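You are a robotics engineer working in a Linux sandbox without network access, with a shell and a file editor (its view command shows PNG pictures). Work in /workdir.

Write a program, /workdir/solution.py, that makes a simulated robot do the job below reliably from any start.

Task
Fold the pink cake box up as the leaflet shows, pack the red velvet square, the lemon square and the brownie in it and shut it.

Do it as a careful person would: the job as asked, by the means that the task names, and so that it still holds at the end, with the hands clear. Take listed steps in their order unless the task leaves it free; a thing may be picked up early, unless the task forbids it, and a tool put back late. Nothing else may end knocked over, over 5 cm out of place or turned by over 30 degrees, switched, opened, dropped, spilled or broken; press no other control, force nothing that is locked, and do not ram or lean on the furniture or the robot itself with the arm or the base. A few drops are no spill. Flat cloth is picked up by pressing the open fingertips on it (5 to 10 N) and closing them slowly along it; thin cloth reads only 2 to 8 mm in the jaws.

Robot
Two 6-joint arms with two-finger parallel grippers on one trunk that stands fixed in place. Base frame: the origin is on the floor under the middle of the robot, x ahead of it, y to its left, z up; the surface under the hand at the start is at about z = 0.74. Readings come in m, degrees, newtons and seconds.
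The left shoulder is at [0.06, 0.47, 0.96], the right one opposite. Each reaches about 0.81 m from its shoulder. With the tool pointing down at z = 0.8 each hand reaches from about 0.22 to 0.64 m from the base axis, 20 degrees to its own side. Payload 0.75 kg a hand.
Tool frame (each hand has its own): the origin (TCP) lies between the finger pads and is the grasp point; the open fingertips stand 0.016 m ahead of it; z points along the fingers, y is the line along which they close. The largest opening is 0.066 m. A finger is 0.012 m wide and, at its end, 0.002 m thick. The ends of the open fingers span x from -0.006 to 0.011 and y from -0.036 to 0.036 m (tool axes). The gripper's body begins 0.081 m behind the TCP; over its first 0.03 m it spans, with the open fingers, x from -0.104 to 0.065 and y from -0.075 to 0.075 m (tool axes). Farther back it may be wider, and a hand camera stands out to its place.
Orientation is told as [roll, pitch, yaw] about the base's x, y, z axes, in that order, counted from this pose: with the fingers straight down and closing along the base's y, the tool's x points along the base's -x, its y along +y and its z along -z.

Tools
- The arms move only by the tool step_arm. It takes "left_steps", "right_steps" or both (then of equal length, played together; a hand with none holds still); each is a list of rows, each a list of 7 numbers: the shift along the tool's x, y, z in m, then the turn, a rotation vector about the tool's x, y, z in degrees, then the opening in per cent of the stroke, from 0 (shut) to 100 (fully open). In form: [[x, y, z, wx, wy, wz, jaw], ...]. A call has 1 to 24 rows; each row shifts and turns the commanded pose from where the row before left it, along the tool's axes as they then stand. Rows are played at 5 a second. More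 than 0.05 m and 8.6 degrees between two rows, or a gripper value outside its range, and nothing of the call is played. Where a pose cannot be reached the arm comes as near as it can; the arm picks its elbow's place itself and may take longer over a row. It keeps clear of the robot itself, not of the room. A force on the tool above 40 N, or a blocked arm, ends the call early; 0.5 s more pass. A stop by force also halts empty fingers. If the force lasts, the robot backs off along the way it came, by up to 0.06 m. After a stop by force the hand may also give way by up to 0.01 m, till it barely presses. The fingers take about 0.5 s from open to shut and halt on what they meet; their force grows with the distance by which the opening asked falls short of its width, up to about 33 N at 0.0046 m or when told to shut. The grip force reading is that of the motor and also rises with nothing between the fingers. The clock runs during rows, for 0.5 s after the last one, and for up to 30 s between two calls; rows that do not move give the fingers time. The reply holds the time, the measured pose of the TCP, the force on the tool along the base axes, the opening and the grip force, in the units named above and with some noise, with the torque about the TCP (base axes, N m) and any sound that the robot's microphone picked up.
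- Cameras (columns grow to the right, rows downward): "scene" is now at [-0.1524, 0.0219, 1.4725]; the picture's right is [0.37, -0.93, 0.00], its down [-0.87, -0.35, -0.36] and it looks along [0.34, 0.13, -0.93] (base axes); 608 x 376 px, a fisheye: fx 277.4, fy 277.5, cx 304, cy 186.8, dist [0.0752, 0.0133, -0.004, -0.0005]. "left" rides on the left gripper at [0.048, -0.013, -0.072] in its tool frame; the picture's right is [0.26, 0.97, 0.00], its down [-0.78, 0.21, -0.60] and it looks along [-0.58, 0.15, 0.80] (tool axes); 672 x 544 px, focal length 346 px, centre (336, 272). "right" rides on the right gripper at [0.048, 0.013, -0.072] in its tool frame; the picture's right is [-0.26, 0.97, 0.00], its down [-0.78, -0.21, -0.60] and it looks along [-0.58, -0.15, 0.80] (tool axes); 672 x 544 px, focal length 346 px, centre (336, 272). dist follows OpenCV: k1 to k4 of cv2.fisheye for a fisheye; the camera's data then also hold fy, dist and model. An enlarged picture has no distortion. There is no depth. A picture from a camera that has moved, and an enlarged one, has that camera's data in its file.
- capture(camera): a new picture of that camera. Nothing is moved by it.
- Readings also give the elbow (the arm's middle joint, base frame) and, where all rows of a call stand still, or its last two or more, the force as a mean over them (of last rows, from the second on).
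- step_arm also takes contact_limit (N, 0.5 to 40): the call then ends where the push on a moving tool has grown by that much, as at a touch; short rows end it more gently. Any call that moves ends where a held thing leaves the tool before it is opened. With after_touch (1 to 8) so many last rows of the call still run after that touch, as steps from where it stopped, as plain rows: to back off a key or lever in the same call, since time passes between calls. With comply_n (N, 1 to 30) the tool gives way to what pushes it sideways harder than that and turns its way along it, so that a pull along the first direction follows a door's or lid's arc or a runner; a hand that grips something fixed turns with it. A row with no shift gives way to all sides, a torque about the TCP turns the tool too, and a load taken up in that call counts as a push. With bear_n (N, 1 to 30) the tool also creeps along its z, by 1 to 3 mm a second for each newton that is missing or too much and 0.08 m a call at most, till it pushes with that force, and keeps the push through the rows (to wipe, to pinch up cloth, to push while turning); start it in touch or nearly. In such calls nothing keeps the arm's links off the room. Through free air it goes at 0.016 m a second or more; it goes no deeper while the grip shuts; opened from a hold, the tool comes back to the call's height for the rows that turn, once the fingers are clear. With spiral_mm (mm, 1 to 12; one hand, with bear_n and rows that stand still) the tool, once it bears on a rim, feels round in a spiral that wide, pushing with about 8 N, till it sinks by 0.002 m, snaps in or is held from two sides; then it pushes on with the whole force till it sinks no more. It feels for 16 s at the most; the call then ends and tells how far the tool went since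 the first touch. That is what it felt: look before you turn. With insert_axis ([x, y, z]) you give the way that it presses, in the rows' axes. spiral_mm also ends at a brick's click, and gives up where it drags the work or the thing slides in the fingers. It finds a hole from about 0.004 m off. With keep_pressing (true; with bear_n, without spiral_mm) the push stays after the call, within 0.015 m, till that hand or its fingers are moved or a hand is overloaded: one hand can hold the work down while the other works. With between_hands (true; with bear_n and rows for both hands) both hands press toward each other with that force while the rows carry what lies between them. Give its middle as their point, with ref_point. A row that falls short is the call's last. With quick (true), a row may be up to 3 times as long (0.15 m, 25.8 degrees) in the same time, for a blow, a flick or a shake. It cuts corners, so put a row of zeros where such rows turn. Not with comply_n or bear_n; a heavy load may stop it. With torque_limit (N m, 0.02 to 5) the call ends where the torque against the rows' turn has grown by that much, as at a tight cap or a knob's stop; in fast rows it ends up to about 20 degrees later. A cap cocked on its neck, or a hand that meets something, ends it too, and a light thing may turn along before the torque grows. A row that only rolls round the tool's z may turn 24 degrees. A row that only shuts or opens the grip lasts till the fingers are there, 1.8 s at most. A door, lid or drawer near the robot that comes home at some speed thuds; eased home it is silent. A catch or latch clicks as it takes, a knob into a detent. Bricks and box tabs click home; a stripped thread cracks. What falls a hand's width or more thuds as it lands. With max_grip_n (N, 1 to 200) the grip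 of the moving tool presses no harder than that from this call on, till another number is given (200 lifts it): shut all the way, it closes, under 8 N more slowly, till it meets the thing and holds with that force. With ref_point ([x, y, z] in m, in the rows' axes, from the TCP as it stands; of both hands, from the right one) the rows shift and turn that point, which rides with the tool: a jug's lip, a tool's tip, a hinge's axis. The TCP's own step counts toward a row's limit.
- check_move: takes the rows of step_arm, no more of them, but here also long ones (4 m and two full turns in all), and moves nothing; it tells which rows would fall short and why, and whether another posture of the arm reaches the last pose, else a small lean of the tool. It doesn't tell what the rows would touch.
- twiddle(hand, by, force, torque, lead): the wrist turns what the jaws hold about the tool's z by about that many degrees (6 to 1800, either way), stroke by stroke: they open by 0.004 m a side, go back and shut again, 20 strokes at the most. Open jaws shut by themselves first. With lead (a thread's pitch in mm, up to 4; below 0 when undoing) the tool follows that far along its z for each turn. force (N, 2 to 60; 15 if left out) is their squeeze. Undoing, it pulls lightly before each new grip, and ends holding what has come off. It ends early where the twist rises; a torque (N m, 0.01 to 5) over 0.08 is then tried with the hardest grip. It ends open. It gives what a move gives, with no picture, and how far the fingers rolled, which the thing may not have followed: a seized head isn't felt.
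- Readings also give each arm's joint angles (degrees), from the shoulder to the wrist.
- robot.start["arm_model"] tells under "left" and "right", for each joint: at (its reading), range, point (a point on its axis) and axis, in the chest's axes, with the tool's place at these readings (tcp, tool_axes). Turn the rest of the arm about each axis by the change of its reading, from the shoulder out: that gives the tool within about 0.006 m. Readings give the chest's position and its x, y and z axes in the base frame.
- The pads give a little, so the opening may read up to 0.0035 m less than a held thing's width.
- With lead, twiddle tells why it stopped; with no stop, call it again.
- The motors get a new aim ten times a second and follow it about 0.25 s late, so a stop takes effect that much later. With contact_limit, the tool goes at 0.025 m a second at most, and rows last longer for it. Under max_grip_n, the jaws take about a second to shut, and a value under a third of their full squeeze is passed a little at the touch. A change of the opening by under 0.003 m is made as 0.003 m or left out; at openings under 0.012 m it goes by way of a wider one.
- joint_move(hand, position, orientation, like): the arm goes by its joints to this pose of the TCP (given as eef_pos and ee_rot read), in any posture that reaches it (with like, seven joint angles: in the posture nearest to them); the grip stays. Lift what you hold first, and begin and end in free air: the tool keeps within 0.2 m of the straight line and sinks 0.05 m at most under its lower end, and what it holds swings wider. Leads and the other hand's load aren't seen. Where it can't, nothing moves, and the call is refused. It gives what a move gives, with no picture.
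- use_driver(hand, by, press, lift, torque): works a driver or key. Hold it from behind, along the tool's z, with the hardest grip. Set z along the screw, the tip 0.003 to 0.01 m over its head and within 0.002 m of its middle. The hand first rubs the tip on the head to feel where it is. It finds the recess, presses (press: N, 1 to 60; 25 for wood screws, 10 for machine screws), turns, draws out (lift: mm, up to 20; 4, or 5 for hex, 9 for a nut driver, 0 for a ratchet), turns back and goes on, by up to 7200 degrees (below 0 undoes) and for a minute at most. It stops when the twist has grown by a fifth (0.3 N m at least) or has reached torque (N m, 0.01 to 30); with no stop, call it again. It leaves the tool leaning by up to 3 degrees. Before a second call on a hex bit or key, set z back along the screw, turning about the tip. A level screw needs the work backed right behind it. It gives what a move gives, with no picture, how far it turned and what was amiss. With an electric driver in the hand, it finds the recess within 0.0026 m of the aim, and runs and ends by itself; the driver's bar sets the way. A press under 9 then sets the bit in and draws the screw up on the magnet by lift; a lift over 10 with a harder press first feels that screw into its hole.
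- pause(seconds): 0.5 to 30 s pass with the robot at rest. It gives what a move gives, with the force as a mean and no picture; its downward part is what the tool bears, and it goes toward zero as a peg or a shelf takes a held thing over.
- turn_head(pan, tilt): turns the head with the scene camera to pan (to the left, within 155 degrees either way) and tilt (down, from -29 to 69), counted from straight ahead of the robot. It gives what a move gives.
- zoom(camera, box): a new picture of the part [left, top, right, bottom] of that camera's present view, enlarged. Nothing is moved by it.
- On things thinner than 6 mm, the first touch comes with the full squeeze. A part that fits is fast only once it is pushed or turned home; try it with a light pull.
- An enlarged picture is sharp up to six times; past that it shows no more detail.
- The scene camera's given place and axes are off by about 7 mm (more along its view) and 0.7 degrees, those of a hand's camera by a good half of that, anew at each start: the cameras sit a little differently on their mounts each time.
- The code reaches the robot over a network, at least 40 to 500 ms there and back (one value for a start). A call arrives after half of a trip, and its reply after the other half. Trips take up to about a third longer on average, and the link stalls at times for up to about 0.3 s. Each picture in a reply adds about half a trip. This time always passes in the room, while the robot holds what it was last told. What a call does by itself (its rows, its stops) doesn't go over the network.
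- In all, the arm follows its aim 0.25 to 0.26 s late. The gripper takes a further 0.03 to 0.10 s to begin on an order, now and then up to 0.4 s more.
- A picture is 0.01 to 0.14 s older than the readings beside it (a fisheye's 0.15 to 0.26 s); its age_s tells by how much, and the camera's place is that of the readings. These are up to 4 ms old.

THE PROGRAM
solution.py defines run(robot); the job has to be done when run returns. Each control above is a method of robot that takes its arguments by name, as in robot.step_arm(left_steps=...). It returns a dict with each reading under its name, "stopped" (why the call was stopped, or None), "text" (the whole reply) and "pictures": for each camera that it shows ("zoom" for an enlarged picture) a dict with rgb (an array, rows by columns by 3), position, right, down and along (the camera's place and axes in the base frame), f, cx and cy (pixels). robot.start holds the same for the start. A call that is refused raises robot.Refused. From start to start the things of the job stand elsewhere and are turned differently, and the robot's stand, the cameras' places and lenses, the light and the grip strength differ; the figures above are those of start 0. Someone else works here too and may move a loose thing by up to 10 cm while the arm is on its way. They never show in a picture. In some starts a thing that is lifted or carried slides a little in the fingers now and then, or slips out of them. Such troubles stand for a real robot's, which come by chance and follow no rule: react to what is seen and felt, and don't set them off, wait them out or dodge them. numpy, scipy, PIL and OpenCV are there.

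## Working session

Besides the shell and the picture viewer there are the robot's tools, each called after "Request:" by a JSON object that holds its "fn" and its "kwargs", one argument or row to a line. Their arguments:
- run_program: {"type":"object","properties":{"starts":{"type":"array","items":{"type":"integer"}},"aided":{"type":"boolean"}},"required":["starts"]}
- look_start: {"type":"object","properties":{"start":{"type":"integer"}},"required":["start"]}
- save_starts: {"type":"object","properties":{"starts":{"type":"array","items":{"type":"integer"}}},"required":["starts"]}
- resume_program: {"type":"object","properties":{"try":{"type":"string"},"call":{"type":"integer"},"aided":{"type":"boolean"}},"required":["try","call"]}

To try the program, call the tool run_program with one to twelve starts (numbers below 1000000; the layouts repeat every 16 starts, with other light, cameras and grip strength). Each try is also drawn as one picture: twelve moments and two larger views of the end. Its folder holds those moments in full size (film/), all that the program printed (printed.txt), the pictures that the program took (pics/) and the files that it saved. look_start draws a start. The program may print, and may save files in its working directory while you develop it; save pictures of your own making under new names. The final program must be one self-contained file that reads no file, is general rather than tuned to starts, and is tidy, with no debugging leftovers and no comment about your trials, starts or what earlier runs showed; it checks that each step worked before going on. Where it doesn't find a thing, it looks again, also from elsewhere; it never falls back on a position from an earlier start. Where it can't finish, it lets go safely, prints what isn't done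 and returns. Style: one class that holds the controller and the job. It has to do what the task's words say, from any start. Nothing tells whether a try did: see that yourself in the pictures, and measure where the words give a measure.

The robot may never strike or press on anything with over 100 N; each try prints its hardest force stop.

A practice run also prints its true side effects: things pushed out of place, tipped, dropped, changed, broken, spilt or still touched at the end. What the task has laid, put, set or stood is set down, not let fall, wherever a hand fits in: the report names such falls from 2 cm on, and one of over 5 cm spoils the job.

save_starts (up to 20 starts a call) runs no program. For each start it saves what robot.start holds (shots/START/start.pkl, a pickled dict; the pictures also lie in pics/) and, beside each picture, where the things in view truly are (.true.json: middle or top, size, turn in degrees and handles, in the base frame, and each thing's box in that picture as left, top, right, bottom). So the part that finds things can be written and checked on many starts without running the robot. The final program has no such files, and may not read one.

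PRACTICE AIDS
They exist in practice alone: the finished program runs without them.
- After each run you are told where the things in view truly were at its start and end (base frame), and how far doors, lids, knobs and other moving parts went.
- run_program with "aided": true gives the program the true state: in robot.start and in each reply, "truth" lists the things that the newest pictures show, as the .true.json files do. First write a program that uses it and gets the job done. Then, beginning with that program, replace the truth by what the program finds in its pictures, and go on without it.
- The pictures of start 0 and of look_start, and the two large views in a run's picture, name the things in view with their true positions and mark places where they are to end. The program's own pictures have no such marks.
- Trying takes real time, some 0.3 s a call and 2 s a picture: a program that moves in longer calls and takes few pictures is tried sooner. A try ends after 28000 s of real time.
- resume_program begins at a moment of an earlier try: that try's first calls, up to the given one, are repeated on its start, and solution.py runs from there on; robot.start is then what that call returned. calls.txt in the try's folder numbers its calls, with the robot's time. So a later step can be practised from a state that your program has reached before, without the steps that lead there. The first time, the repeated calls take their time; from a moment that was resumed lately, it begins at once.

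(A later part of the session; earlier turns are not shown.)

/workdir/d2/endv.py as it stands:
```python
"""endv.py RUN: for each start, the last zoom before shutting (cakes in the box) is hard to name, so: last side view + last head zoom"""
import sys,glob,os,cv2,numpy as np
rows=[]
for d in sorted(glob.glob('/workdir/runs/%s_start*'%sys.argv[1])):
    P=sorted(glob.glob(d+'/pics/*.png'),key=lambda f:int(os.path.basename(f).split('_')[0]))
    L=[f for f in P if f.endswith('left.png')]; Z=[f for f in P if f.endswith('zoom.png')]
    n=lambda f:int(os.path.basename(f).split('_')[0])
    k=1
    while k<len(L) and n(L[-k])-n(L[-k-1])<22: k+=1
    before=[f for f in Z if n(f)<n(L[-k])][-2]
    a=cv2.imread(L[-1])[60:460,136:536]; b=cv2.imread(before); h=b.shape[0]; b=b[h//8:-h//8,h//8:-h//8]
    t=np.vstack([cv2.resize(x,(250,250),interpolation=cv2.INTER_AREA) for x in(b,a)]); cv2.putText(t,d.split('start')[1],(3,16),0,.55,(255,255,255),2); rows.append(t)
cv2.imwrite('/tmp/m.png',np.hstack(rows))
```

Request:
{"fn": "run_program", "kwargs": {
  "starts": [124,125,126,127,128,129,130,131]
}}

```text
start 124: the program ran to its end; ended at 1497 s after 688 calls; force stops 0; side effects: none; picture: runs/155_start124/film.png
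truly, at the start (base frame, m): pink cake box middle [0.322, -0.063, 0.741], turned -51.0 degrees; red velvet square middle [0.284, 0.225, 0.755], turned 105.0 degrees; pink cake box inside top [0.326, -0.061, 0.743], turned -51.0 degrees; lemon square middle [0.474, 0.258, 0.754], turned -20.0 degrees; brownie middle [0.246, -0.279, 0.752], turned -2.0 degrees; pink cake box right front ear middle [0.345, -0.204, 0.741], turned to -0.0 degrees (shut 90.0, open 0.0); pink cake box front wall middle [0.266, -0.109, 0.741], turned to -0.0 degrees (shut 90.0, open 0.0); pink cake box right outer wall middle [0.409, -0.17, 0.741], turned to -0.0 degrees (shut 90.0, open 0.0); pink cake box right wall top middle [0.43, -0.195, 0.741], turned to -0.0 degrees (shut 90.0, open 0.0); pink cake box right back ear middle [0.456, -0.114, 0.741], turned to 0.0 degrees (shut 90.0, open 0.0); pink cake box right inner wall middle [0.45, -0.219, 0.741], turned to 0.0 degrees (shut 90.0, open 0.0); pink cake box left lid wing middle [0.359, 0.119, 0.741], turned to 0.0 degrees (shut 90.0, open 0.0); pink cake box back wall middle [0.379, -0.017, 0.741], turned to -0.0 degrees (shut 90.0, open 0.0); pink cake box left back ear middle [0.299, 0.078, 0.741], turned to 0.0 degrees (shut 90.0, open 0.0); pink cake box left inner wall middle [0.195, 0.093, 0.741], turned to -0.0 degrees (shut 90.0, open 0.0); pink cake box left outer wall middle [0.236, 0.043, 0.741], turned to -0.0 degrees (shut 90.0, open 0.0)
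truly, at the end (base frame, m): pink cake box middle [0.362, -0.006, 0.741], turned -87.0 degrees; push pop lid middle [0.38, 0.423, 0.754], turned -90.0 degrees; butter cube middle [0.265, -0.483, 0.757], turned -85.0 degrees; creaming paddle middle [0.395, -0.51, 0.786], turned 0.0 degrees; push pop lid middle [0.47, 0.423, 0.754], turned -90.0 degrees; swirl-topped sponge middle [0.387, 0.522, 0.766], turned -90.0 degrees; butter plate middle [0.265, -0.51, 0.744], turned -90.0 degrees; butter cube middle [0.265, -0.537, 0.757], turned -94.0 degrees; flat-topped sponge middle [0.463, 0.522, 0.761], turned -90.0 degrees; sponge board middle [0.425, 0.56, 0.744], turned -90.0 degrees; flat-topped sponge middle [0.387, 0.598, 0.761], turned -90.0 degrees; pink cake box right wall top middle [0.366, -0.111, 0.8], turned to 88.5 degrees (shut 90.0, open 0.0); pink cake box left wall top middle [0.357, 0.099, 0.8], turned to 87.8 degrees (shut 90.0, open 0.0); pink cake box right outer wall middle [0.366, -0.114, 0.771], turned to 89.5 degrees (shut 90.0, open 0.0); pink cake box right front ear middle [0.341, -0.112, 0.769], turned to 89.3 degrees (shut 90.0, open 0.0); creaming tub lid middle [0.545, -0.515, 0.757], turned -90.0 degrees
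truly, parts that move: pink cake box right front ear turns from 90 (shut) to 0 (open) degrees: -0 at the start, -2.3 to 129.3 on the way, 89.3 at the end; pink cake box front wall turns from 90 (shut) to 0 (open) degrees: -0 at the start, -0 to 122.6 on the way, 90.5 at the end; pink cake box right outer wall turns from 90 (shut) to 0 (open) degrees: -0 at the start, -0.1 to 90.6 on the way, 89.5 at the end; pink cake box right wall top turns from 90 (shut) to 0 (open) degrees: -0 at the start, -1.4 to 107.1 on the way, 88.5 at the end; pink cake box right back ear turns from 90 (shut) to 0 (open) degrees: 0 at the start, -21.5 to 134.7 on the way, 89.3 at the end; pink cake box right inner wall turns from 90 (shut) to 0 (open) degrees: 0 at the start, 0 to 119 on the way, 90.8 at the end; pink cake box left lid wing turns from 90 (shut) to 0 (open) degrees: 0 at the start, 0 to 172 on the way, 93.6 at the end; pink cake box back wall turns from 90 (shut) to 0 (open) degrees: -0 at the start, -0 to 93.5 on the way, 66.8 at the end
squeeze_front: the front wall does not give

start 125: the program ran to its end; ended at 1545 s after 704 calls; force stops 0; side effects: none; picture: runs/155_start125/film.png
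truly, at the start (base frame, m): pink cake box middle [0.347, 0.011, 0.741], turned -114.0 degrees; red velvet square middle [0.294, 0.311, 0.755], turned -76.0 degrees; pink cake box inside top [0.35, 0.009, 0.743], turned -114.0 degrees; lemon square middle [0.469, 0.316, 0.754], turned 116.0 degrees; brownie middle [0.552, -0.286, 0.752], turned 126.0 degrees; pink cake box right back ear middle [0.361, -0.131, 0.741], turned to 0.0 degrees (shut 90.0, open 0.0); pink cake box right outer wall middle [0.291, -0.115, 0.741], turned to -0.0 degrees (shut 90.0, open 0.0); push pop lid middle [0.43, 0.473, 0.754], turned -90.0 degrees; pink cake box right wall top middle [0.278, -0.144, 0.741], turned to -0.0 degrees (shut 90.0, open 0.0); push pop lid middle [0.52, 0.473, 0.754], turned -90.0 degrees; pink cake box back wall middle [0.413, -0.019, 0.741], turned to -0.0 degrees (shut 90.0, open 0.0); pink cake box right lid wing middle [0.43, -0.155, 0.741], turned to 0.0 degrees (shut 90.0, open 0.0); pink cake box right front ear middle [0.231, -0.073, 0.741], turned to -0.0 degrees (shut 90.0, open 0.0); pink cake box right inner wall middle [0.265, -0.173, 0.741], turned to 0.0 degrees (shut 90.0, open 0.0); pink cake box lid middle [0.479, -0.048, 0.741], turned to -0.0 degrees (shut 90.0, open 0.0); pink cake box front wall middle [0.28, 0.041, 0.741], turned to -0.0 degrees (shut 90.0, open 0.0)
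truly, at the end (base frame, m): pink cake box middle [0.364, 0.006, 0.741], turned -89.0 degrees; butter cube middle [0.315, -0.433, 0.757], turned -85.0 degrees; butter plate middle [0.315, -0.46, 0.744], turned -90.0 degrees; butter cube middle [0.315, -0.487, 0.757], turned -94.0 degrees; creaming paddle middle [0.445, -0.46, 0.786], turned 0.0 degrees; push pop lid middle [0.43, 0.473, 0.754], turned -90.0 degrees; swirl-topped sponge middle [0.437, 0.572, 0.766], turned -90.0 degrees; pink cake box left wall top middle [0.363, 0.111, 0.8], turned to 90.3 degrees (shut 90.0, open 0.0); pink cake box left outer wall middle [0.362, 0.114, 0.771], turned to 89.5 degrees (shut 90.0, open 0.0); pink cake box right wall top middle [0.365, -0.099, 0.8], turned to 87.8 degrees (shut 90.0, open 0.0); pink cake box left front ear middle [0.337, 0.111, 0.769], turned to 89.3 degrees (shut 90.0, open 0.0); pink cake box left inner wall middle [0.363, 0.107, 0.771], turned to 89.0 degrees (shut 90.0, open 0.0); pink cake box left lid wing middle [0.365, 0.101, 0.777], turned to 93.9 degrees (shut 90.0, open 0.0); pink cake box right outer wall middle [0.365, -0.103, 0.771], turned to 89.5 degrees (shut 90.0, open 0.0); pink cake box right front ear middle [0.34, -0.1, 0.769], turned to 89.3 degrees (shut 90.0, open 0.0); pink cake box right inner wall middle [0.365, -0.096, 0.772], turned to 91.4 degrees (shut 90.0, open 0.0)
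truly, parts that move: pink cake box right back ear turns from 90 (shut) to 0 (open) degrees: 0 at the start, -25.7 to 134.8 on the way, 89.3 at the end; pink cake box right outer wall turns from 90 (shut) to 0 (open) degrees: -0 at the start, -0.1 to 90.6 on the way, 89.5 at the end; pink cake box right wall top turns from 90 (shut) to 0 (open) degrees: -0 at the start, -1.4 to 104.7 on the way, 87.8 at the end; pink cake box back wall turns from 90 (shut) to 0 (open) degrees: -0 at the start, -0 to 93.2 on the way, 68.8 at the end; pink cake box right lid wing turns from 90 (shut) to 0 (open) degrees: 0 at the start, -13.2 to 172 on the way, 93.5 at the end; pink cake box right front ear turns from 90 (shut) to 0 (open) degrees: -0 at the start, -0.7 to 132.3 on the way, 89.3 at the end; pink cake box right inner wall turns from 90 (shut) to 0 (open) degrees: 0 at the start, 0 to 114.5 on the way, 91.4 at the end; pink cake box lid turns from 90 (shut) to 0 (open) degrees: -0 at the start, -0.3 to 91.5 on the way, 91.4 at the end
park_cake: the brownie was not between the fingers

start 126: the program ran to its end; ended at 1500 s after 595 calls; force stops 0; side effects: none; picture: runs/155_start126/film.png
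truly, at the start (base frame, m): pink cake box middle [0.402, 0.035, 0.741], turned -88.0 degrees; red velvet square middle [0.496, 0.223, 0.755], turned -120.0 degrees; pink cake box inside top [0.406, 0.035, 0.743], turned -88.0 degrees; lemon square middle [0.522, 0.317, 0.754], turned -155.0 degrees; brownie middle [0.422, -0.312, 0.752], turned 91.0 degrees; pink cake box right front ear middle [0.335, -0.091, 0.741], turned to -0.0 degrees (shut 90.0, open 0.0); pink cake box right outer wall middle [0.407, -0.102, 0.741], turned to -0.0 degrees (shut 90.0, open 0.0); pink cake box right wall top middle [0.408, -0.134, 0.741], turned to -0.0 degrees (shut 90.0, open 0.0); pink cake box right inner wall middle [0.409, -0.166, 0.741], turned to 0.0 degrees (shut 90.0, open 0.0); pink cake box front wall middle [0.329, 0.033, 0.741], turned to -0.0 degrees (shut 90.0, open 0.0); pink cake box right back ear middle [0.478, -0.086, 0.741], turned to 0.0 degrees (shut 90.0, open 0.0); pink cake box back wall middle [0.475, 0.038, 0.741], turned to -0.0 degrees (shut 90.0, open 0.0); pink cake box right lid wing middle [0.55, -0.077, 0.741], turned to 0.0 degrees (shut 90.0, open 0.0); pink cake box left inner wall middle [0.394, 0.236, 0.741], turned to -0.0 degrees (shut 90.0, open 0.0); pink cake box left wall top middle [0.395, 0.205, 0.741], turned to -0.0 degrees (shut 90.0, open 0.0); pink cake box left outer wall middle [0.397, 0.173, 0.741], turned to -0.0 degrees (shut 90.0, open 0.0)
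truly, at the end (base frame, m): pink cake box middle [0.353, -0.006, 0.741], turned -93.0 degrees; butter cube middle [0.315, -0.433, 0.757], turned -85.0 degrees; butter plate middle [0.315, -0.46, 0.744], turned -90.0 degrees; butter cube middle [0.315, -0.487, 0.757], turned -94.0 degrees; creaming paddle middle [0.445, -0.46, 0.786], turned 0.0 degrees; push pop lid middle [0.43, 0.473, 0.754], turned -90.0 degrees; swirl-topped sponge middle [0.437, 0.572, 0.766], turned -90.0 degrees; pink cake box right wall top middle [0.347, -0.111, 0.8], turned to 85.1 degrees (shut 90.0, open 0.0); pink cake box left wall top middle [0.358, 0.1, 0.8], turned to 90.0 degrees (shut 90.0, open 0.0); pink cake box right outer wall middle [0.347, -0.114, 0.771], turned to 89.5 degrees (shut 90.0, open 0.0); pink cake box right front ear middle [0.322, -0.109, 0.769], turned to 89.3 degrees (shut 90.0, open 0.0); pink cake box right inner wall middle [0.348, -0.107, 0.772], turned to 94.1 degrees (shut 90.0, open 0.0); pink cake box left outer wall middle [0.358, 0.103, 0.771], turned to 89.5 degrees (shut 90.0, open 0.0); pink cake box right lid wing middle [0.35, -0.101, 0.777], turned to 93.9 degrees (shut 90.0, open 0.0); pink cake box left front ear middle [0.332, 0.101, 0.769], turned to 89.3 degrees (shut 90.0, open 0.0); pink cake box left inner wall middle [0.358, 0.096, 0.771], turned to 89.3 degrees (shut 90.0, open 0.0)
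truly, parts that move: pink cake box right front ear turns from 90 (shut) to 0 (open) degrees: -0 at the start, -0 to 146.4 on the way, 89.3 at the end; pink cake box right outer wall turns from 90 (shut) to 0 (open) degrees: -0 at the start, -0.1 to 90.6 on the way, 89.5 at the end; pink cake box right wall top turns from 90 (shut) to 0 (open) degrees: -0 at the start, -1.4 to 103.8 on the way, 85.1 at the end; pink cake box right inner wall turns from 90 (shut) to 0 (open) degrees: 0 at the start, 0 to 113.2 on the way, 94.1 at the end; pink cake box front wall turns from 90 (shut) to 0 (open) degrees: -0 at the start, -0 to 122.8 on the way, 90.6 at the end; pink cake box right back ear turns from 90 (shut) to 0 (open) degrees: 0 at the start, -19.9 to 126.9 on the way, 89.3 at the end; pink cake box back wall turns from 90 (shut) to 0 (open) degrees: -0 at the start, -0 to 96.2 on the way, 67.8 at the end; pink cake box right lid wing turns from 90 (shut) to 0 (open) degrees: 0 at the start, -17.6 to 172 on the way, 93.9 at the end

start 127: the program ran to its end; ended at 1385 s after 600 calls; force stops 0; side effects: none; picture: runs/155_start127/film.png
truly, at the start (base frame, m): pink cake box middle [0.35, 0.075, 0.741], turned -103.0 degrees; red velvet square middle [0.542, 0.236, 0.755], turned -141.0 degrees; pink cake box inside top [0.354, 0.075, 0.743], turned -103.0 degrees; lemon square middle [0.487, 0.317, 0.754], turned -159.0 degrees; brownie middle [0.299, -0.285, 0.752], turned 21.0 degrees; pink cake box right outer wall middle [0.319, -0.059, 0.741], turned to -0.0 degrees (shut 90.0, open 0.0); pink cake box right back ear middle [0.392, -0.061, 0.741], turned to 0.0 degrees (shut 90.0, open 0.0); pink cake box right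 wall top middle [0.312, -0.09, 0.741], turned to -0.0 degrees (shut 90.0, open 0.0); pink cake box right inner wall middle [0.305, -0.121, 0.741], turned to 0.0 degrees (shut 90.0, open 0.0); pink cake box right front ear middle [0.253, -0.03, 0.741], turned to -0.0 degrees (shut 90.0, open 0.0); pink cake box right lid wing middle [0.464, -0.071, 0.741], turned to 0.0 degrees (shut 90.0, open 0.0); pink cake box back wall middle [0.421, 0.059, 0.741], turned to -0.0 degrees (shut 90.0, open 0.0); pink cake box front wall middle [0.279, 0.091, 0.741], turned to -0.0 degrees (shut 90.0, open 0.0); pink cake box lid middle [0.491, 0.044, 0.741], turned to -0.0 degrees (shut 90.0, open 0.0); pink cake box left outer wall middle [0.38, 0.21, 0.741], turned to -0.0 degrees (shut 90.0, open 0.0); pink cake box left wall top middle [0.387, 0.241, 0.741], turned to -0.0 degrees (shut 90.0, open 0.0)
truly, at the end (base frame, m): pink cake box middle [0.369, 0.001, 0.741], turned -90.0 degrees; butter cube middle [0.315, -0.433, 0.757], turned -85.0 degrees; butter plate middle [0.315, -0.46, 0.744], turned -90.0 degrees; butter cube middle [0.315, -0.487, 0.757], turned -94.0 degrees; creaming paddle middle [0.445, -0.46, 0.786], turned 0.0 degrees; push pop lid middle [0.43, 0.473, 0.754], turned -90.0 degrees; swirl-topped sponge middle [0.437, 0.572, 0.766], turned -90.0 degrees; pink cake box left wall top middle [0.369, 0.106, 0.8], turned to 82.4 degrees (shut 90.0, open 0.0); pink cake box left outer wall middle [0.369, 0.109, 0.771], turned to 89.6 degrees (shut 90.0, open 0.0); pink cake box left front ear middle [0.343, 0.106, 0.769], turned to 89.3 degrees (shut 90.0, open 0.0); pink cake box right wall top middle [0.369, -0.105, 0.799], turned to 91.1 degrees (shut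 90.0, open 0.0); pink cake box left inner wall middle [0.369, 0.102, 0.772], turned to 96.8 degrees (shut 90.0, open 0.0); pink cake box left lid wing middle [0.371, 0.096, 0.777], turned to 93.9 degrees (shut 90.0, open 0.0); pink cake box right outer wall middle [0.369, -0.108, 0.771], turned to 89.5 degrees (shut 90.0, open 0.0); pink cake box right front ear middle [0.343, -0.105, 0.769], turned to 89.3 degrees (shut 90.0, open 0.0); pink cake box right inner wall middle [0.369, -0.101, 0.771], turned to 88.2 degrees (shut 90.0, open 0.0)
truly, parts that move: pink cake box right outer wall turns from 90 (shut) to 0 (open) degrees: -0 at the start, -0.1 to 90.6 on the way, 89.5 at the end; pink cake box right back ear turns from 90 (shut) to 0 (open) degrees: 0 at the start, -25.9 to 135 on the way, 89.3 at the end; pink cake box right wall top turns from 90 (shut) to 0 (open) degrees: -0 at the start, -1.6 to 104.3 on the way, 91.1 at the end; pink cake box right inner wall turns from 90 (shut) to 0 (open) degrees: 0 at the start, 0 to 114.4 on the way, 88.2 at the end; pink cake box right front ear turns from 90 (shut) to 0 (open) degrees: -0 at the start, -0.1 to 131.4 on the way, 89.3 at the end; pink cake box right lid wing turns from 90 (shut) to 0 (open) degrees: 0 at the start, -14.1 to 172 on the way, 94.6 at the end; pink cake box back wall turns from 90 (shut) to 0 (open) degrees: -0 at the start, -0 to 96 on the way, 68.9 at the end; pink cake box front wall turns from 90 (shut) to 0 (open) degrees: -0 at the start, -0 to 121.9 on the way, 90.5 at the end

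start 128: the program ran to its end; ended at 1380 s after 599 calls; force stops 0; side effects: none; picture: runs/155_start128/film.png
truly, at the start (base frame, m): pink cake box middle [0.397, -0.014, 0.741], turned -79.0 degrees; red velvet square middle [0.295, 0.29, 0.755], turned 57.0 degrees; pink cake box inside top [0.401, -0.013, 0.743], turned -79.0 degrees; lemon square middle [0.461, 0.26, 0.754], turned -25.0 degrees; brownie middle [0.338, -0.296, 0.752], turned -91.0 degrees; pink cake box left inner wall middle [0.358, 0.184, 0.741], turned to 0.0 degrees (shut 90.0, open 0.0); pink cake box left wall top middle [0.364, 0.153, 0.741], turned to -0.0 degrees (shut 90.0, open 0.0); pink cake box left outer wall middle [0.371, 0.121, 0.741], turned to -0.0 degrees (shut 90.0, open 0.0); pink cake box right front ear middle [0.351, -0.149, 0.741], turned to -0.0 degrees (shut 90.0, open 0.0); pink cake box left back ear middle [0.443, 0.121, 0.741], turned to 0.0 degrees (shut 90.0, open 0.0); pink cake box left front ear middle [0.303, 0.094, 0.741], turned to -0.0 degrees (shut 90.0, open 0.0); pink cake box front wall middle [0.325, -0.028, 0.741], turned to -0.0 degrees (shut 90.0, open 0.0); pink cake box right outer wall middle [0.423, -0.149, 0.741], turned to -0.0 degrees (shut 90.0, open 0.0); pink cake box right wall top middle [0.429, -0.18, 0.741], turned to -0.0 degrees (shut 90.0, open 0.0); pink cake box left lid wing middle [0.515, 0.129, 0.741], turned to 0.0 degrees (shut 90.0, open 0.0); pink cake box right inner wall middle [0.435, -0.211, 0.741], turned to 0.0 degrees (shut 90.0, open 0.0)
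truly, at the end (base frame, m): pink cake box middle [0.361, 0.003, 0.741], turned -87.0 degrees; push pop lid middle [0.43, 0.423, 0.754], turned -90.0 degrees; butter cube middle [0.315, -0.483, 0.757], turned -85.0 degrees; butter plate middle [0.315, -0.51, 0.744], turned -90.0 degrees; butter cube middle [0.315, -0.537, 0.757], turned -94.0 degrees; creaming paddle middle [0.445, -0.51, 0.786], turned 0.0 degrees; swirl-topped sponge middle [0.437, 0.522, 0.766], turned -90.0 degrees; push pop lid middle [0.52, 0.423, 0.754], turned -90.0 degrees; flat-topped sponge middle [0.513, 0.522, 0.761], turned -90.0 degrees; pink cake box left wall top middle [0.356, 0.108, 0.8], turned to 86.9 degrees (shut 90.0, open 0.0); sponge board middle [0.475, 0.56, 0.744], turned -90.0 degrees; flat-topped sponge middle [0.437, 0.598, 0.761], turned -90.0 degrees; pink cake box right wall top middle [0.366, -0.102, 0.8], turned to 84.6 degrees (shut 90.0, open 0.0); pink cake box left outer wall middle [0.356, 0.112, 0.771], turned to 89.5 degrees (shut 90.0, open 0.0); pink cake box left front ear middle [0.33, 0.107, 0.769], turned to 89.3 degrees (shut 90.0, open 0.0); pink cake box left inner wall middle [0.356, 0.104, 0.772], turned to 92.4 degrees (shut 90.0, open 0.0)
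truly, parts that move: pink cake box left inner wall turns from 90 (shut) to 0 (open) degrees: 0 at the start, 0 to 113.1 on the way, 92.4 at the end; pink cake box left wall top turns from 90 (shut) to 0 (open) degrees: -0 at the start, -1.5 to 101.5 on the way, 86.9 at the end; pink cake box left outer wall turns from 90 (shut) to 0 (open) degrees: -0 at the start, -0.1 to 90.6 on the way, 89.5 at the end; pink cake box right front ear turns from 90 (shut) to 0 (open) degrees: -0 at the start, -0 to 142.3 on the way, 89.3 at the end; pink cake box left back ear turns from 90 (shut) to 0 (open) degrees: 0 at the start, -22.5 to 97 on the way, 89.3 at the end; pink cake box left front ear turns from 90 (shut) to 0 (open) degrees: -0 at the start, -0.3 to 140.9 on the way, 89.3 at the end; pink cake box front wall turns from 90 (shut) to 0 (open) degrees: -0 at the start, -0 to 122.1 on the way, 90.6 at the end; pink cake box right outer wall turns from 90 (shut) to 0 (open) degrees: -0 at the start, -0.1 to 90.6 on the way, 89.5 at the end

start 129: the program ran to its end; ended at 1469 s after 622 calls; force stops 0; side effects: none; picture: runs/155_start129/film.png
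truly, at the start (base frame, m): pink cake box middle [0.399, 0.019, 0.741], turned -85.0 degrees; red velvet square middle [0.498, 0.305, 0.755], turned 150.0 degrees; pink cake box inside top [0.403, 0.02, 0.743], turned -85.0 degrees; lemon square middle [0.528, 0.227, 0.754], turned -46.0 degrees; brownie middle [0.497, -0.285, 0.752], turned 37.0 degrees; pink cake box right front ear middle [0.338, -0.11, 0.741], turned to -0.0 degrees (shut 90.0, open 0.0); pink cake box right outer wall middle [0.411, -0.118, 0.741], turned to -0.0 degrees (shut 90.0, open 0.0); pink cake box right wall top middle [0.413, -0.15, 0.741], turned to -0.0 degrees (shut 90.0, open 0.0); pink cake box right inner wall middle [0.416, -0.181, 0.741], turned to 0.0 degrees (shut 90.0, open 0.0); pink cake box front wall middle [0.327, 0.013, 0.741], turned to -0.0 degrees (shut 90.0, open 0.0); pink cake box right back ear middle [0.48, -0.098, 0.741], turned to 0.0 degrees (shut 90.0, open 0.0); pink cake box left wall top middle [0.385, 0.189, 0.741], turned to -0.0 degrees (shut 90.0, open 0.0); pink cake box left inner wall middle [0.382, 0.22, 0.741], turned to -0.0 degrees (shut 90.0, open 0.0); pink cake box left outer wall middle [0.388, 0.156, 0.741], turned to -0.0 degrees (shut 90.0, open 0.0); pink cake box left front ear middle [0.318, 0.137, 0.741], turned to -0.0 degrees (shut 90.0, open 0.0); pink cake box left back ear middle [0.46, 0.149, 0.741], turned to 0.0 degrees (shut 90.0, open 0.0)
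truly, at the end (base frame, m): pink cake box middle [0.37, -0.002, 0.741], turned -91.0 degrees; butter cube middle [0.315, -0.433, 0.757], turned -85.0 degrees; butter plate middle [0.315, -0.46, 0.744], turned -90.0 degrees; butter cube middle [0.315, -0.487, 0.757], turned -94.0 degrees; creaming paddle middle [0.445, -0.46, 0.786], turned 0.0 degrees; push pop lid middle [0.43, 0.473, 0.754], turned -90.0 degrees; swirl-topped sponge middle [0.437, 0.572, 0.766], turned -90.0 degrees; pink cake box right wall top middle [0.369, -0.107, 0.8], turned to 86.3 degrees (shut 90.0, open 0.0); pink cake box left wall top middle [0.372, 0.104, 0.8], turned to 89.2 degrees (shut 90.0, open 0.0); pink cake box left outer wall middle [0.372, 0.107, 0.771], turned to 89.5 degrees (shut 90.0, open 0.0); pink cake box right outer wall middle [0.369, -0.11, 0.771], turned to 89.5 degrees (shut 90.0, open 0.0); pink cake box left front ear middle [0.346, 0.104, 0.769], turned to 89.3 degrees (shut 90.0, open 0.0); pink cake box right front ear middle [0.343, -0.106, 0.769], turned to 89.3 degrees (shut 90.0, open 0.0); pink cake box left inner wall middle [0.372, 0.1, 0.771], turned to 90.1 degrees (shut 90.0, open 0.0); pink cake box right inner wall middle [0.369, -0.103, 0.772], turned to 92.9 degrees (shut 90.0, open 0.0); pink cake box left lid wing middle [0.373, 0.094, 0.777], turned to 94.0 degrees (shut 90.0, open 0.0)
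truly, parts that move: pink cake box right front ear turns from 90 (shut) to 0 (open) degrees: -0 at the start, -0 to 139.6 on the way, 89.3 at the end; pink cake box right outer wall turns from 90 (shut) to 0 (open) degrees: -0 at the start, -0.1 to 90.6 on the way, 89.5 at the end; pink cake box right wall top turns from 90 (shut) to 0 (open) degrees: -0 at the start, -1.4 to 102.9 on the way, 86.3 at the end; pink cake box right inner wall turns from 90 (shut) to 0 (open) degrees: 0 at the start, 0 to 113.9 on the way, 92.9 at the end; pink cake box front wall turns from 90 (shut) to 0 (open) degrees: -0 at the start, -0 to 122.1 on the way, 90.5 at the end; pink cake box right back ear turns from 90 (shut) to 0 (open) degrees: 0 at the start, -26.9 to 129.9 on the way, 89.3 at the end; pink cake box left wall top turns from 90 (shut) to 0 (open) degrees: -0 at the start, -1.5 to 103.5 on the way, 89.2 at the end; pink cake box left inner wall turns from 90 (shut) to 0 (open) degrees: -0 at the start, -0 to 102.4 on the way, 90.1 at the end
squeeze_front: the front wall does not give

start 130: the program ran to its end; ended at 1416 s after 674 calls; force stops 0; side effects: none; picture: runs/155_start130/film.png
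truly, at the start (base frame, m): pink cake box middle [0.331, 0.067, 0.741], turned -70.0 degrees; red velvet square middle [0.415, 0.312, 0.755], turned -31.0 degrees; pink cake box inside top [0.335, 0.068, 0.743], turned -70.0 degrees; lemon square middle [0.556, 0.323, 0.754], turned -55.0 degrees; brownie middle [0.433, -0.281, 0.752], turned 74.0 degrees; pink cake box right front ear middle [0.306, -0.074, 0.741], turned to -0.0 degrees (shut 90.0, open 0.0); pink cake box front wall middle [0.263, 0.042, 0.741], turned to -0.0 degrees (shut 90.0, open 0.0); pink cake box right outer wall middle [0.377, -0.063, 0.741], turned to -0.0 degrees (shut 90.0, open 0.0); pink cake box left lid wing middle [0.427, 0.226, 0.741], turned to 0.0 degrees (shut 90.0, open 0.0); pink cake box right wall top middle [0.388, -0.093, 0.741], turned to -0.0 degrees (shut 90.0, open 0.0); pink cake box left back ear middle [0.356, 0.207, 0.741], turned to 0.0 degrees (shut 90.0, open 0.0); pink cake box right inner wall middle [0.399, -0.123, 0.741], turned to -0.0 degrees (shut 90.0, open 0.0); pink cake box right back ear middle [0.44, -0.026, 0.741], turned to 0.0 degrees (shut 90.0, open 0.0); push pop lid middle [0.43, 0.473, 0.754], turned -90.0 degrees; pink cake box back wall middle [0.4, 0.091, 0.741], turned to -0.0 degrees (shut 90.0, open 0.0); pink cake box left inner wall middle [0.263, 0.256, 0.741], turned to -0.0 degrees (shut 90.0, open 0.0)
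truly, at the end (base frame, m): pink cake box middle [0.362, -0.006, 0.741], turned -89.0 degrees; butter cube middle [0.315, -0.433, 0.757], turned -85.0 degrees; butter plate middle [0.315, -0.46, 0.744], turned -90.0 degrees; butter cube middle [0.315, -0.487, 0.757], turned -94.0 degrees; creaming paddle middle [0.445, -0.46, 0.786], turned 0.0 degrees; push pop lid middle [0.43, 0.473, 0.754], turned -90.0 degrees; swirl-topped sponge middle [0.437, 0.572, 0.766], turned -90.0 degrees; pink cake box left wall top middle [0.361, 0.099, 0.8], turned to 86.2 degrees (shut 90.0, open 0.0); pink cake box right wall top middle [0.364, -0.111, 0.8], turned to 87.3 degrees (shut 90.0, open 0.0); pink cake box right outer wall middle [0.364, -0.114, 0.771], turned to 89.5 degrees (shut 90.0, open 0.0); pink cake box left outer wall middle [0.361, 0.103, 0.771], turned to 89.5 degrees (shut 90.0, open 0.0); pink cake box right front ear middle [0.338, -0.111, 0.769], turned to 89.3 degrees (shut 90.0, open 0.0); pink cake box left front ear middle [0.335, 0.099, 0.769], turned to 89.3 degrees (shut 90.0, open 0.0); pink cake box right inner wall middle [0.363, -0.107, 0.772], turned to 92.0 degrees (shut 90.0, open 0.0); pink cake box left inner wall middle [0.361, 0.096, 0.772], turned to 93.1 degrees (shut 90.0, open 0.0); pink cake box left lid wing middle [0.363, 0.09, 0.777], turned to 92.8 degrees (shut 90.0, open 0.0)
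truly, parts that move: pink cake box right front ear turns from 90 (shut) to 0 (open) degrees: -0 at the start, -1.1 to 125 on the way, 89.3 at the end; pink cake box front wall turns from 90 (shut) to 0 (open) degrees: -0 at the start, -0 to 123 on the way, 90.6 at the end; pink cake box right outer wall turns from 90 (shut) to 0 (open) degrees: -0 at the start, -0.4 to 90.6 on the way, 89.5 at the end; pink cake box left lid wing turns from 90 (shut) to 0 (open) degrees: 0 at the start, 0 to 172 on the way, 92.8 at the end; pink cake box right wall top turns from 90 (shut) to 0 (open) degrees: -0 at the start, -3.8 to 102 on the way, 87.3 at the end; pink cake box left back ear turns from 90 (shut) to 0 (open) degrees: 0 at the start, -26.1 to 129.1 on the way, 89.3 at the end; pink cake box right inner wall turns from 90 (shut) to 0 (open) degrees: -0 at the start, -0 to 117.3 on the way, 92 at the end; pink cake box right back ear turns from 90 (shut) to 0 (open) degrees: 0 at the start, -26.1 to 135.1 on the way, 89.3 at the end
park_cake: the arm was stopped: stopped in row 7 (right hand): the held thing left the tool; the commanded pose is now the measured one
pack_cake: the lemon square was not between the fingers

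start 131: the program ran to its end; ended at 1434 s after 652 calls; force stops 0; side effects: none; picture: runs/155_start131/film.png
truly, at the start (base frame, m): pink cake box middle [0.35, -0.027, 0.741], turned -76.0 degrees; red velvet square middle [0.345, 0.232, 0.755], turned 17.0 degrees; pink cake box inside top [0.354, -0.026, 0.743], turned -76.0 degrees; lemon square middle [0.465, 0.226, 0.754], turned -23.0 degrees; brownie middle [0.602, -0.301, 0.752], turned 108.0 degrees; pink cake box right front ear middle [0.31, -0.165, 0.741], turned to -0.0 degrees (shut 90.0, open 0.0); pink cake box right outer wall middle [0.383, -0.161, 0.741], turned to 0.0 degrees (shut 90.0, open 0.0); pink cake box right wall top middle [0.391, -0.192, 0.741], turned to -0.0 degrees (shut 90.0, open 0.0); pink cake box front wall middle [0.279, -0.045, 0.741], turned to 0.0 degrees (shut 90.0, open 0.0); pink cake box right inner wall middle [0.398, -0.223, 0.741], turned to -0.0 degrees (shut 90.0, open 0.0); pink cake box right back ear middle [0.449, -0.131, 0.741], turned to 0.0 degrees (shut 90.0, open 0.0); pink cake box left back ear middle [0.39, 0.11, 0.741], turned to 0.0 degrees (shut 90.0, open 0.0); pink cake box left inner wall middle [0.302, 0.168, 0.741], turned to -0.0 degrees (shut 90.0, open 0.0); pink cake box left wall top middle [0.31, 0.138, 0.741], turned to -0.0 degrees (shut 90.0, open 0.0); pink cake box back wall middle [0.421, -0.01, 0.741], turned to -0.0 degrees (shut 90.0, open 0.0); pink cake box left outer wall middle [0.317, 0.106, 0.741], turned to -0.0 degrees (shut 90.0, open 0.0)
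truly, at the end (base frame, m): pink cake box middle [0.354, -0.001, 0.741], turned -92.0 degrees; push pop lid middle [0.43, 0.373, 0.754], turned -90.0 degrees; swirl-topped sponge middle [0.437, 0.472, 0.766], turned -90.0 degrees; butter cube middle [0.315, -0.533, 0.757], turned -85.0 degrees; push pop lid middle [0.52, 0.373, 0.754], turned -90.0 degrees; butter plate middle [0.315, -0.56, 0.744], turned -90.0 degrees; flat-topped sponge middle [0.437, 0.548, 0.761], turned -90.0 degrees; sponge board middle [0.475, 0.51, 0.744], turned -90.0 degrees; creaming paddle middle [0.445, -0.56, 0.786], turned 0.0 degrees; butter cube middle [0.315, -0.587, 0.757], turned -94.0 degrees; pink cake box right wall top middle [0.351, -0.106, 0.8], turned to 83.6 degrees (shut 90.0, open 0.0); pink cake box left wall top middle [0.357, 0.104, 0.8], turned to 85.3 degrees (shut 90.0, open 0.0); swirl-topped sponge middle [0.513, 0.548, 0.766], turned -90.0 degrees; pink cake box right outer wall middle [0.351, -0.109, 0.771], turned to 89.5 degrees (shut 90.0, open 0.0); pink cake box left outer wall middle [0.357, 0.108, 0.771], turned to 89.5 degrees (shut 90.0, open 0.0); pink cake box right front ear middle [0.326, -0.105, 0.769], turned to 89.3 degrees (shut 90.0, open 0.0)
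truly, parts that move: pink cake box right front ear turns from 90 (shut) to 0 (open) degrees: -0 at the start, -0.4 to 129.7 on the way, 89.3 at the end; pink cake box right outer wall turns from 90 (shut) to 0 (open) degrees: 0 at the start, -0.1 to 90.6 on the way, 89.5 at the end; pink cake box right wall top turns from 90 (shut) to 0 (open) degrees: -0 at the start, -1.4 to 102.8 on the way, 83.6 at the end; pink cake box front wall turns from 90 (shut) to 0 (open) degrees: 0 at the start, 0 to 122.2 on the way, 89.1 at the end; pink cake box right inner wall turns from 90 (shut) to 0 (open) degrees: -0 at the start, -0 to 114.9 on the way, 95.7 at the end; pink cake box right back ear turns from 90 (shut) to 0 (open) degrees: 0 at the start, -26.1 to 136.4 on the way, 89.3 at the end; pink cake box left back ear turns from 90 (shut) to 0 (open) degrees: 0 at the start, -26.1 to 137.5 on the way, 89.3 at the end; pink cake box left inner wall turns from 90 (shut) to 0 (open) degrees: -0 at the start, -0 to 116.8 on the way, 93.9 at the end
```

```bash
cd /workdir; python3 d2/endv.py 155
```

```text
(no output)
```

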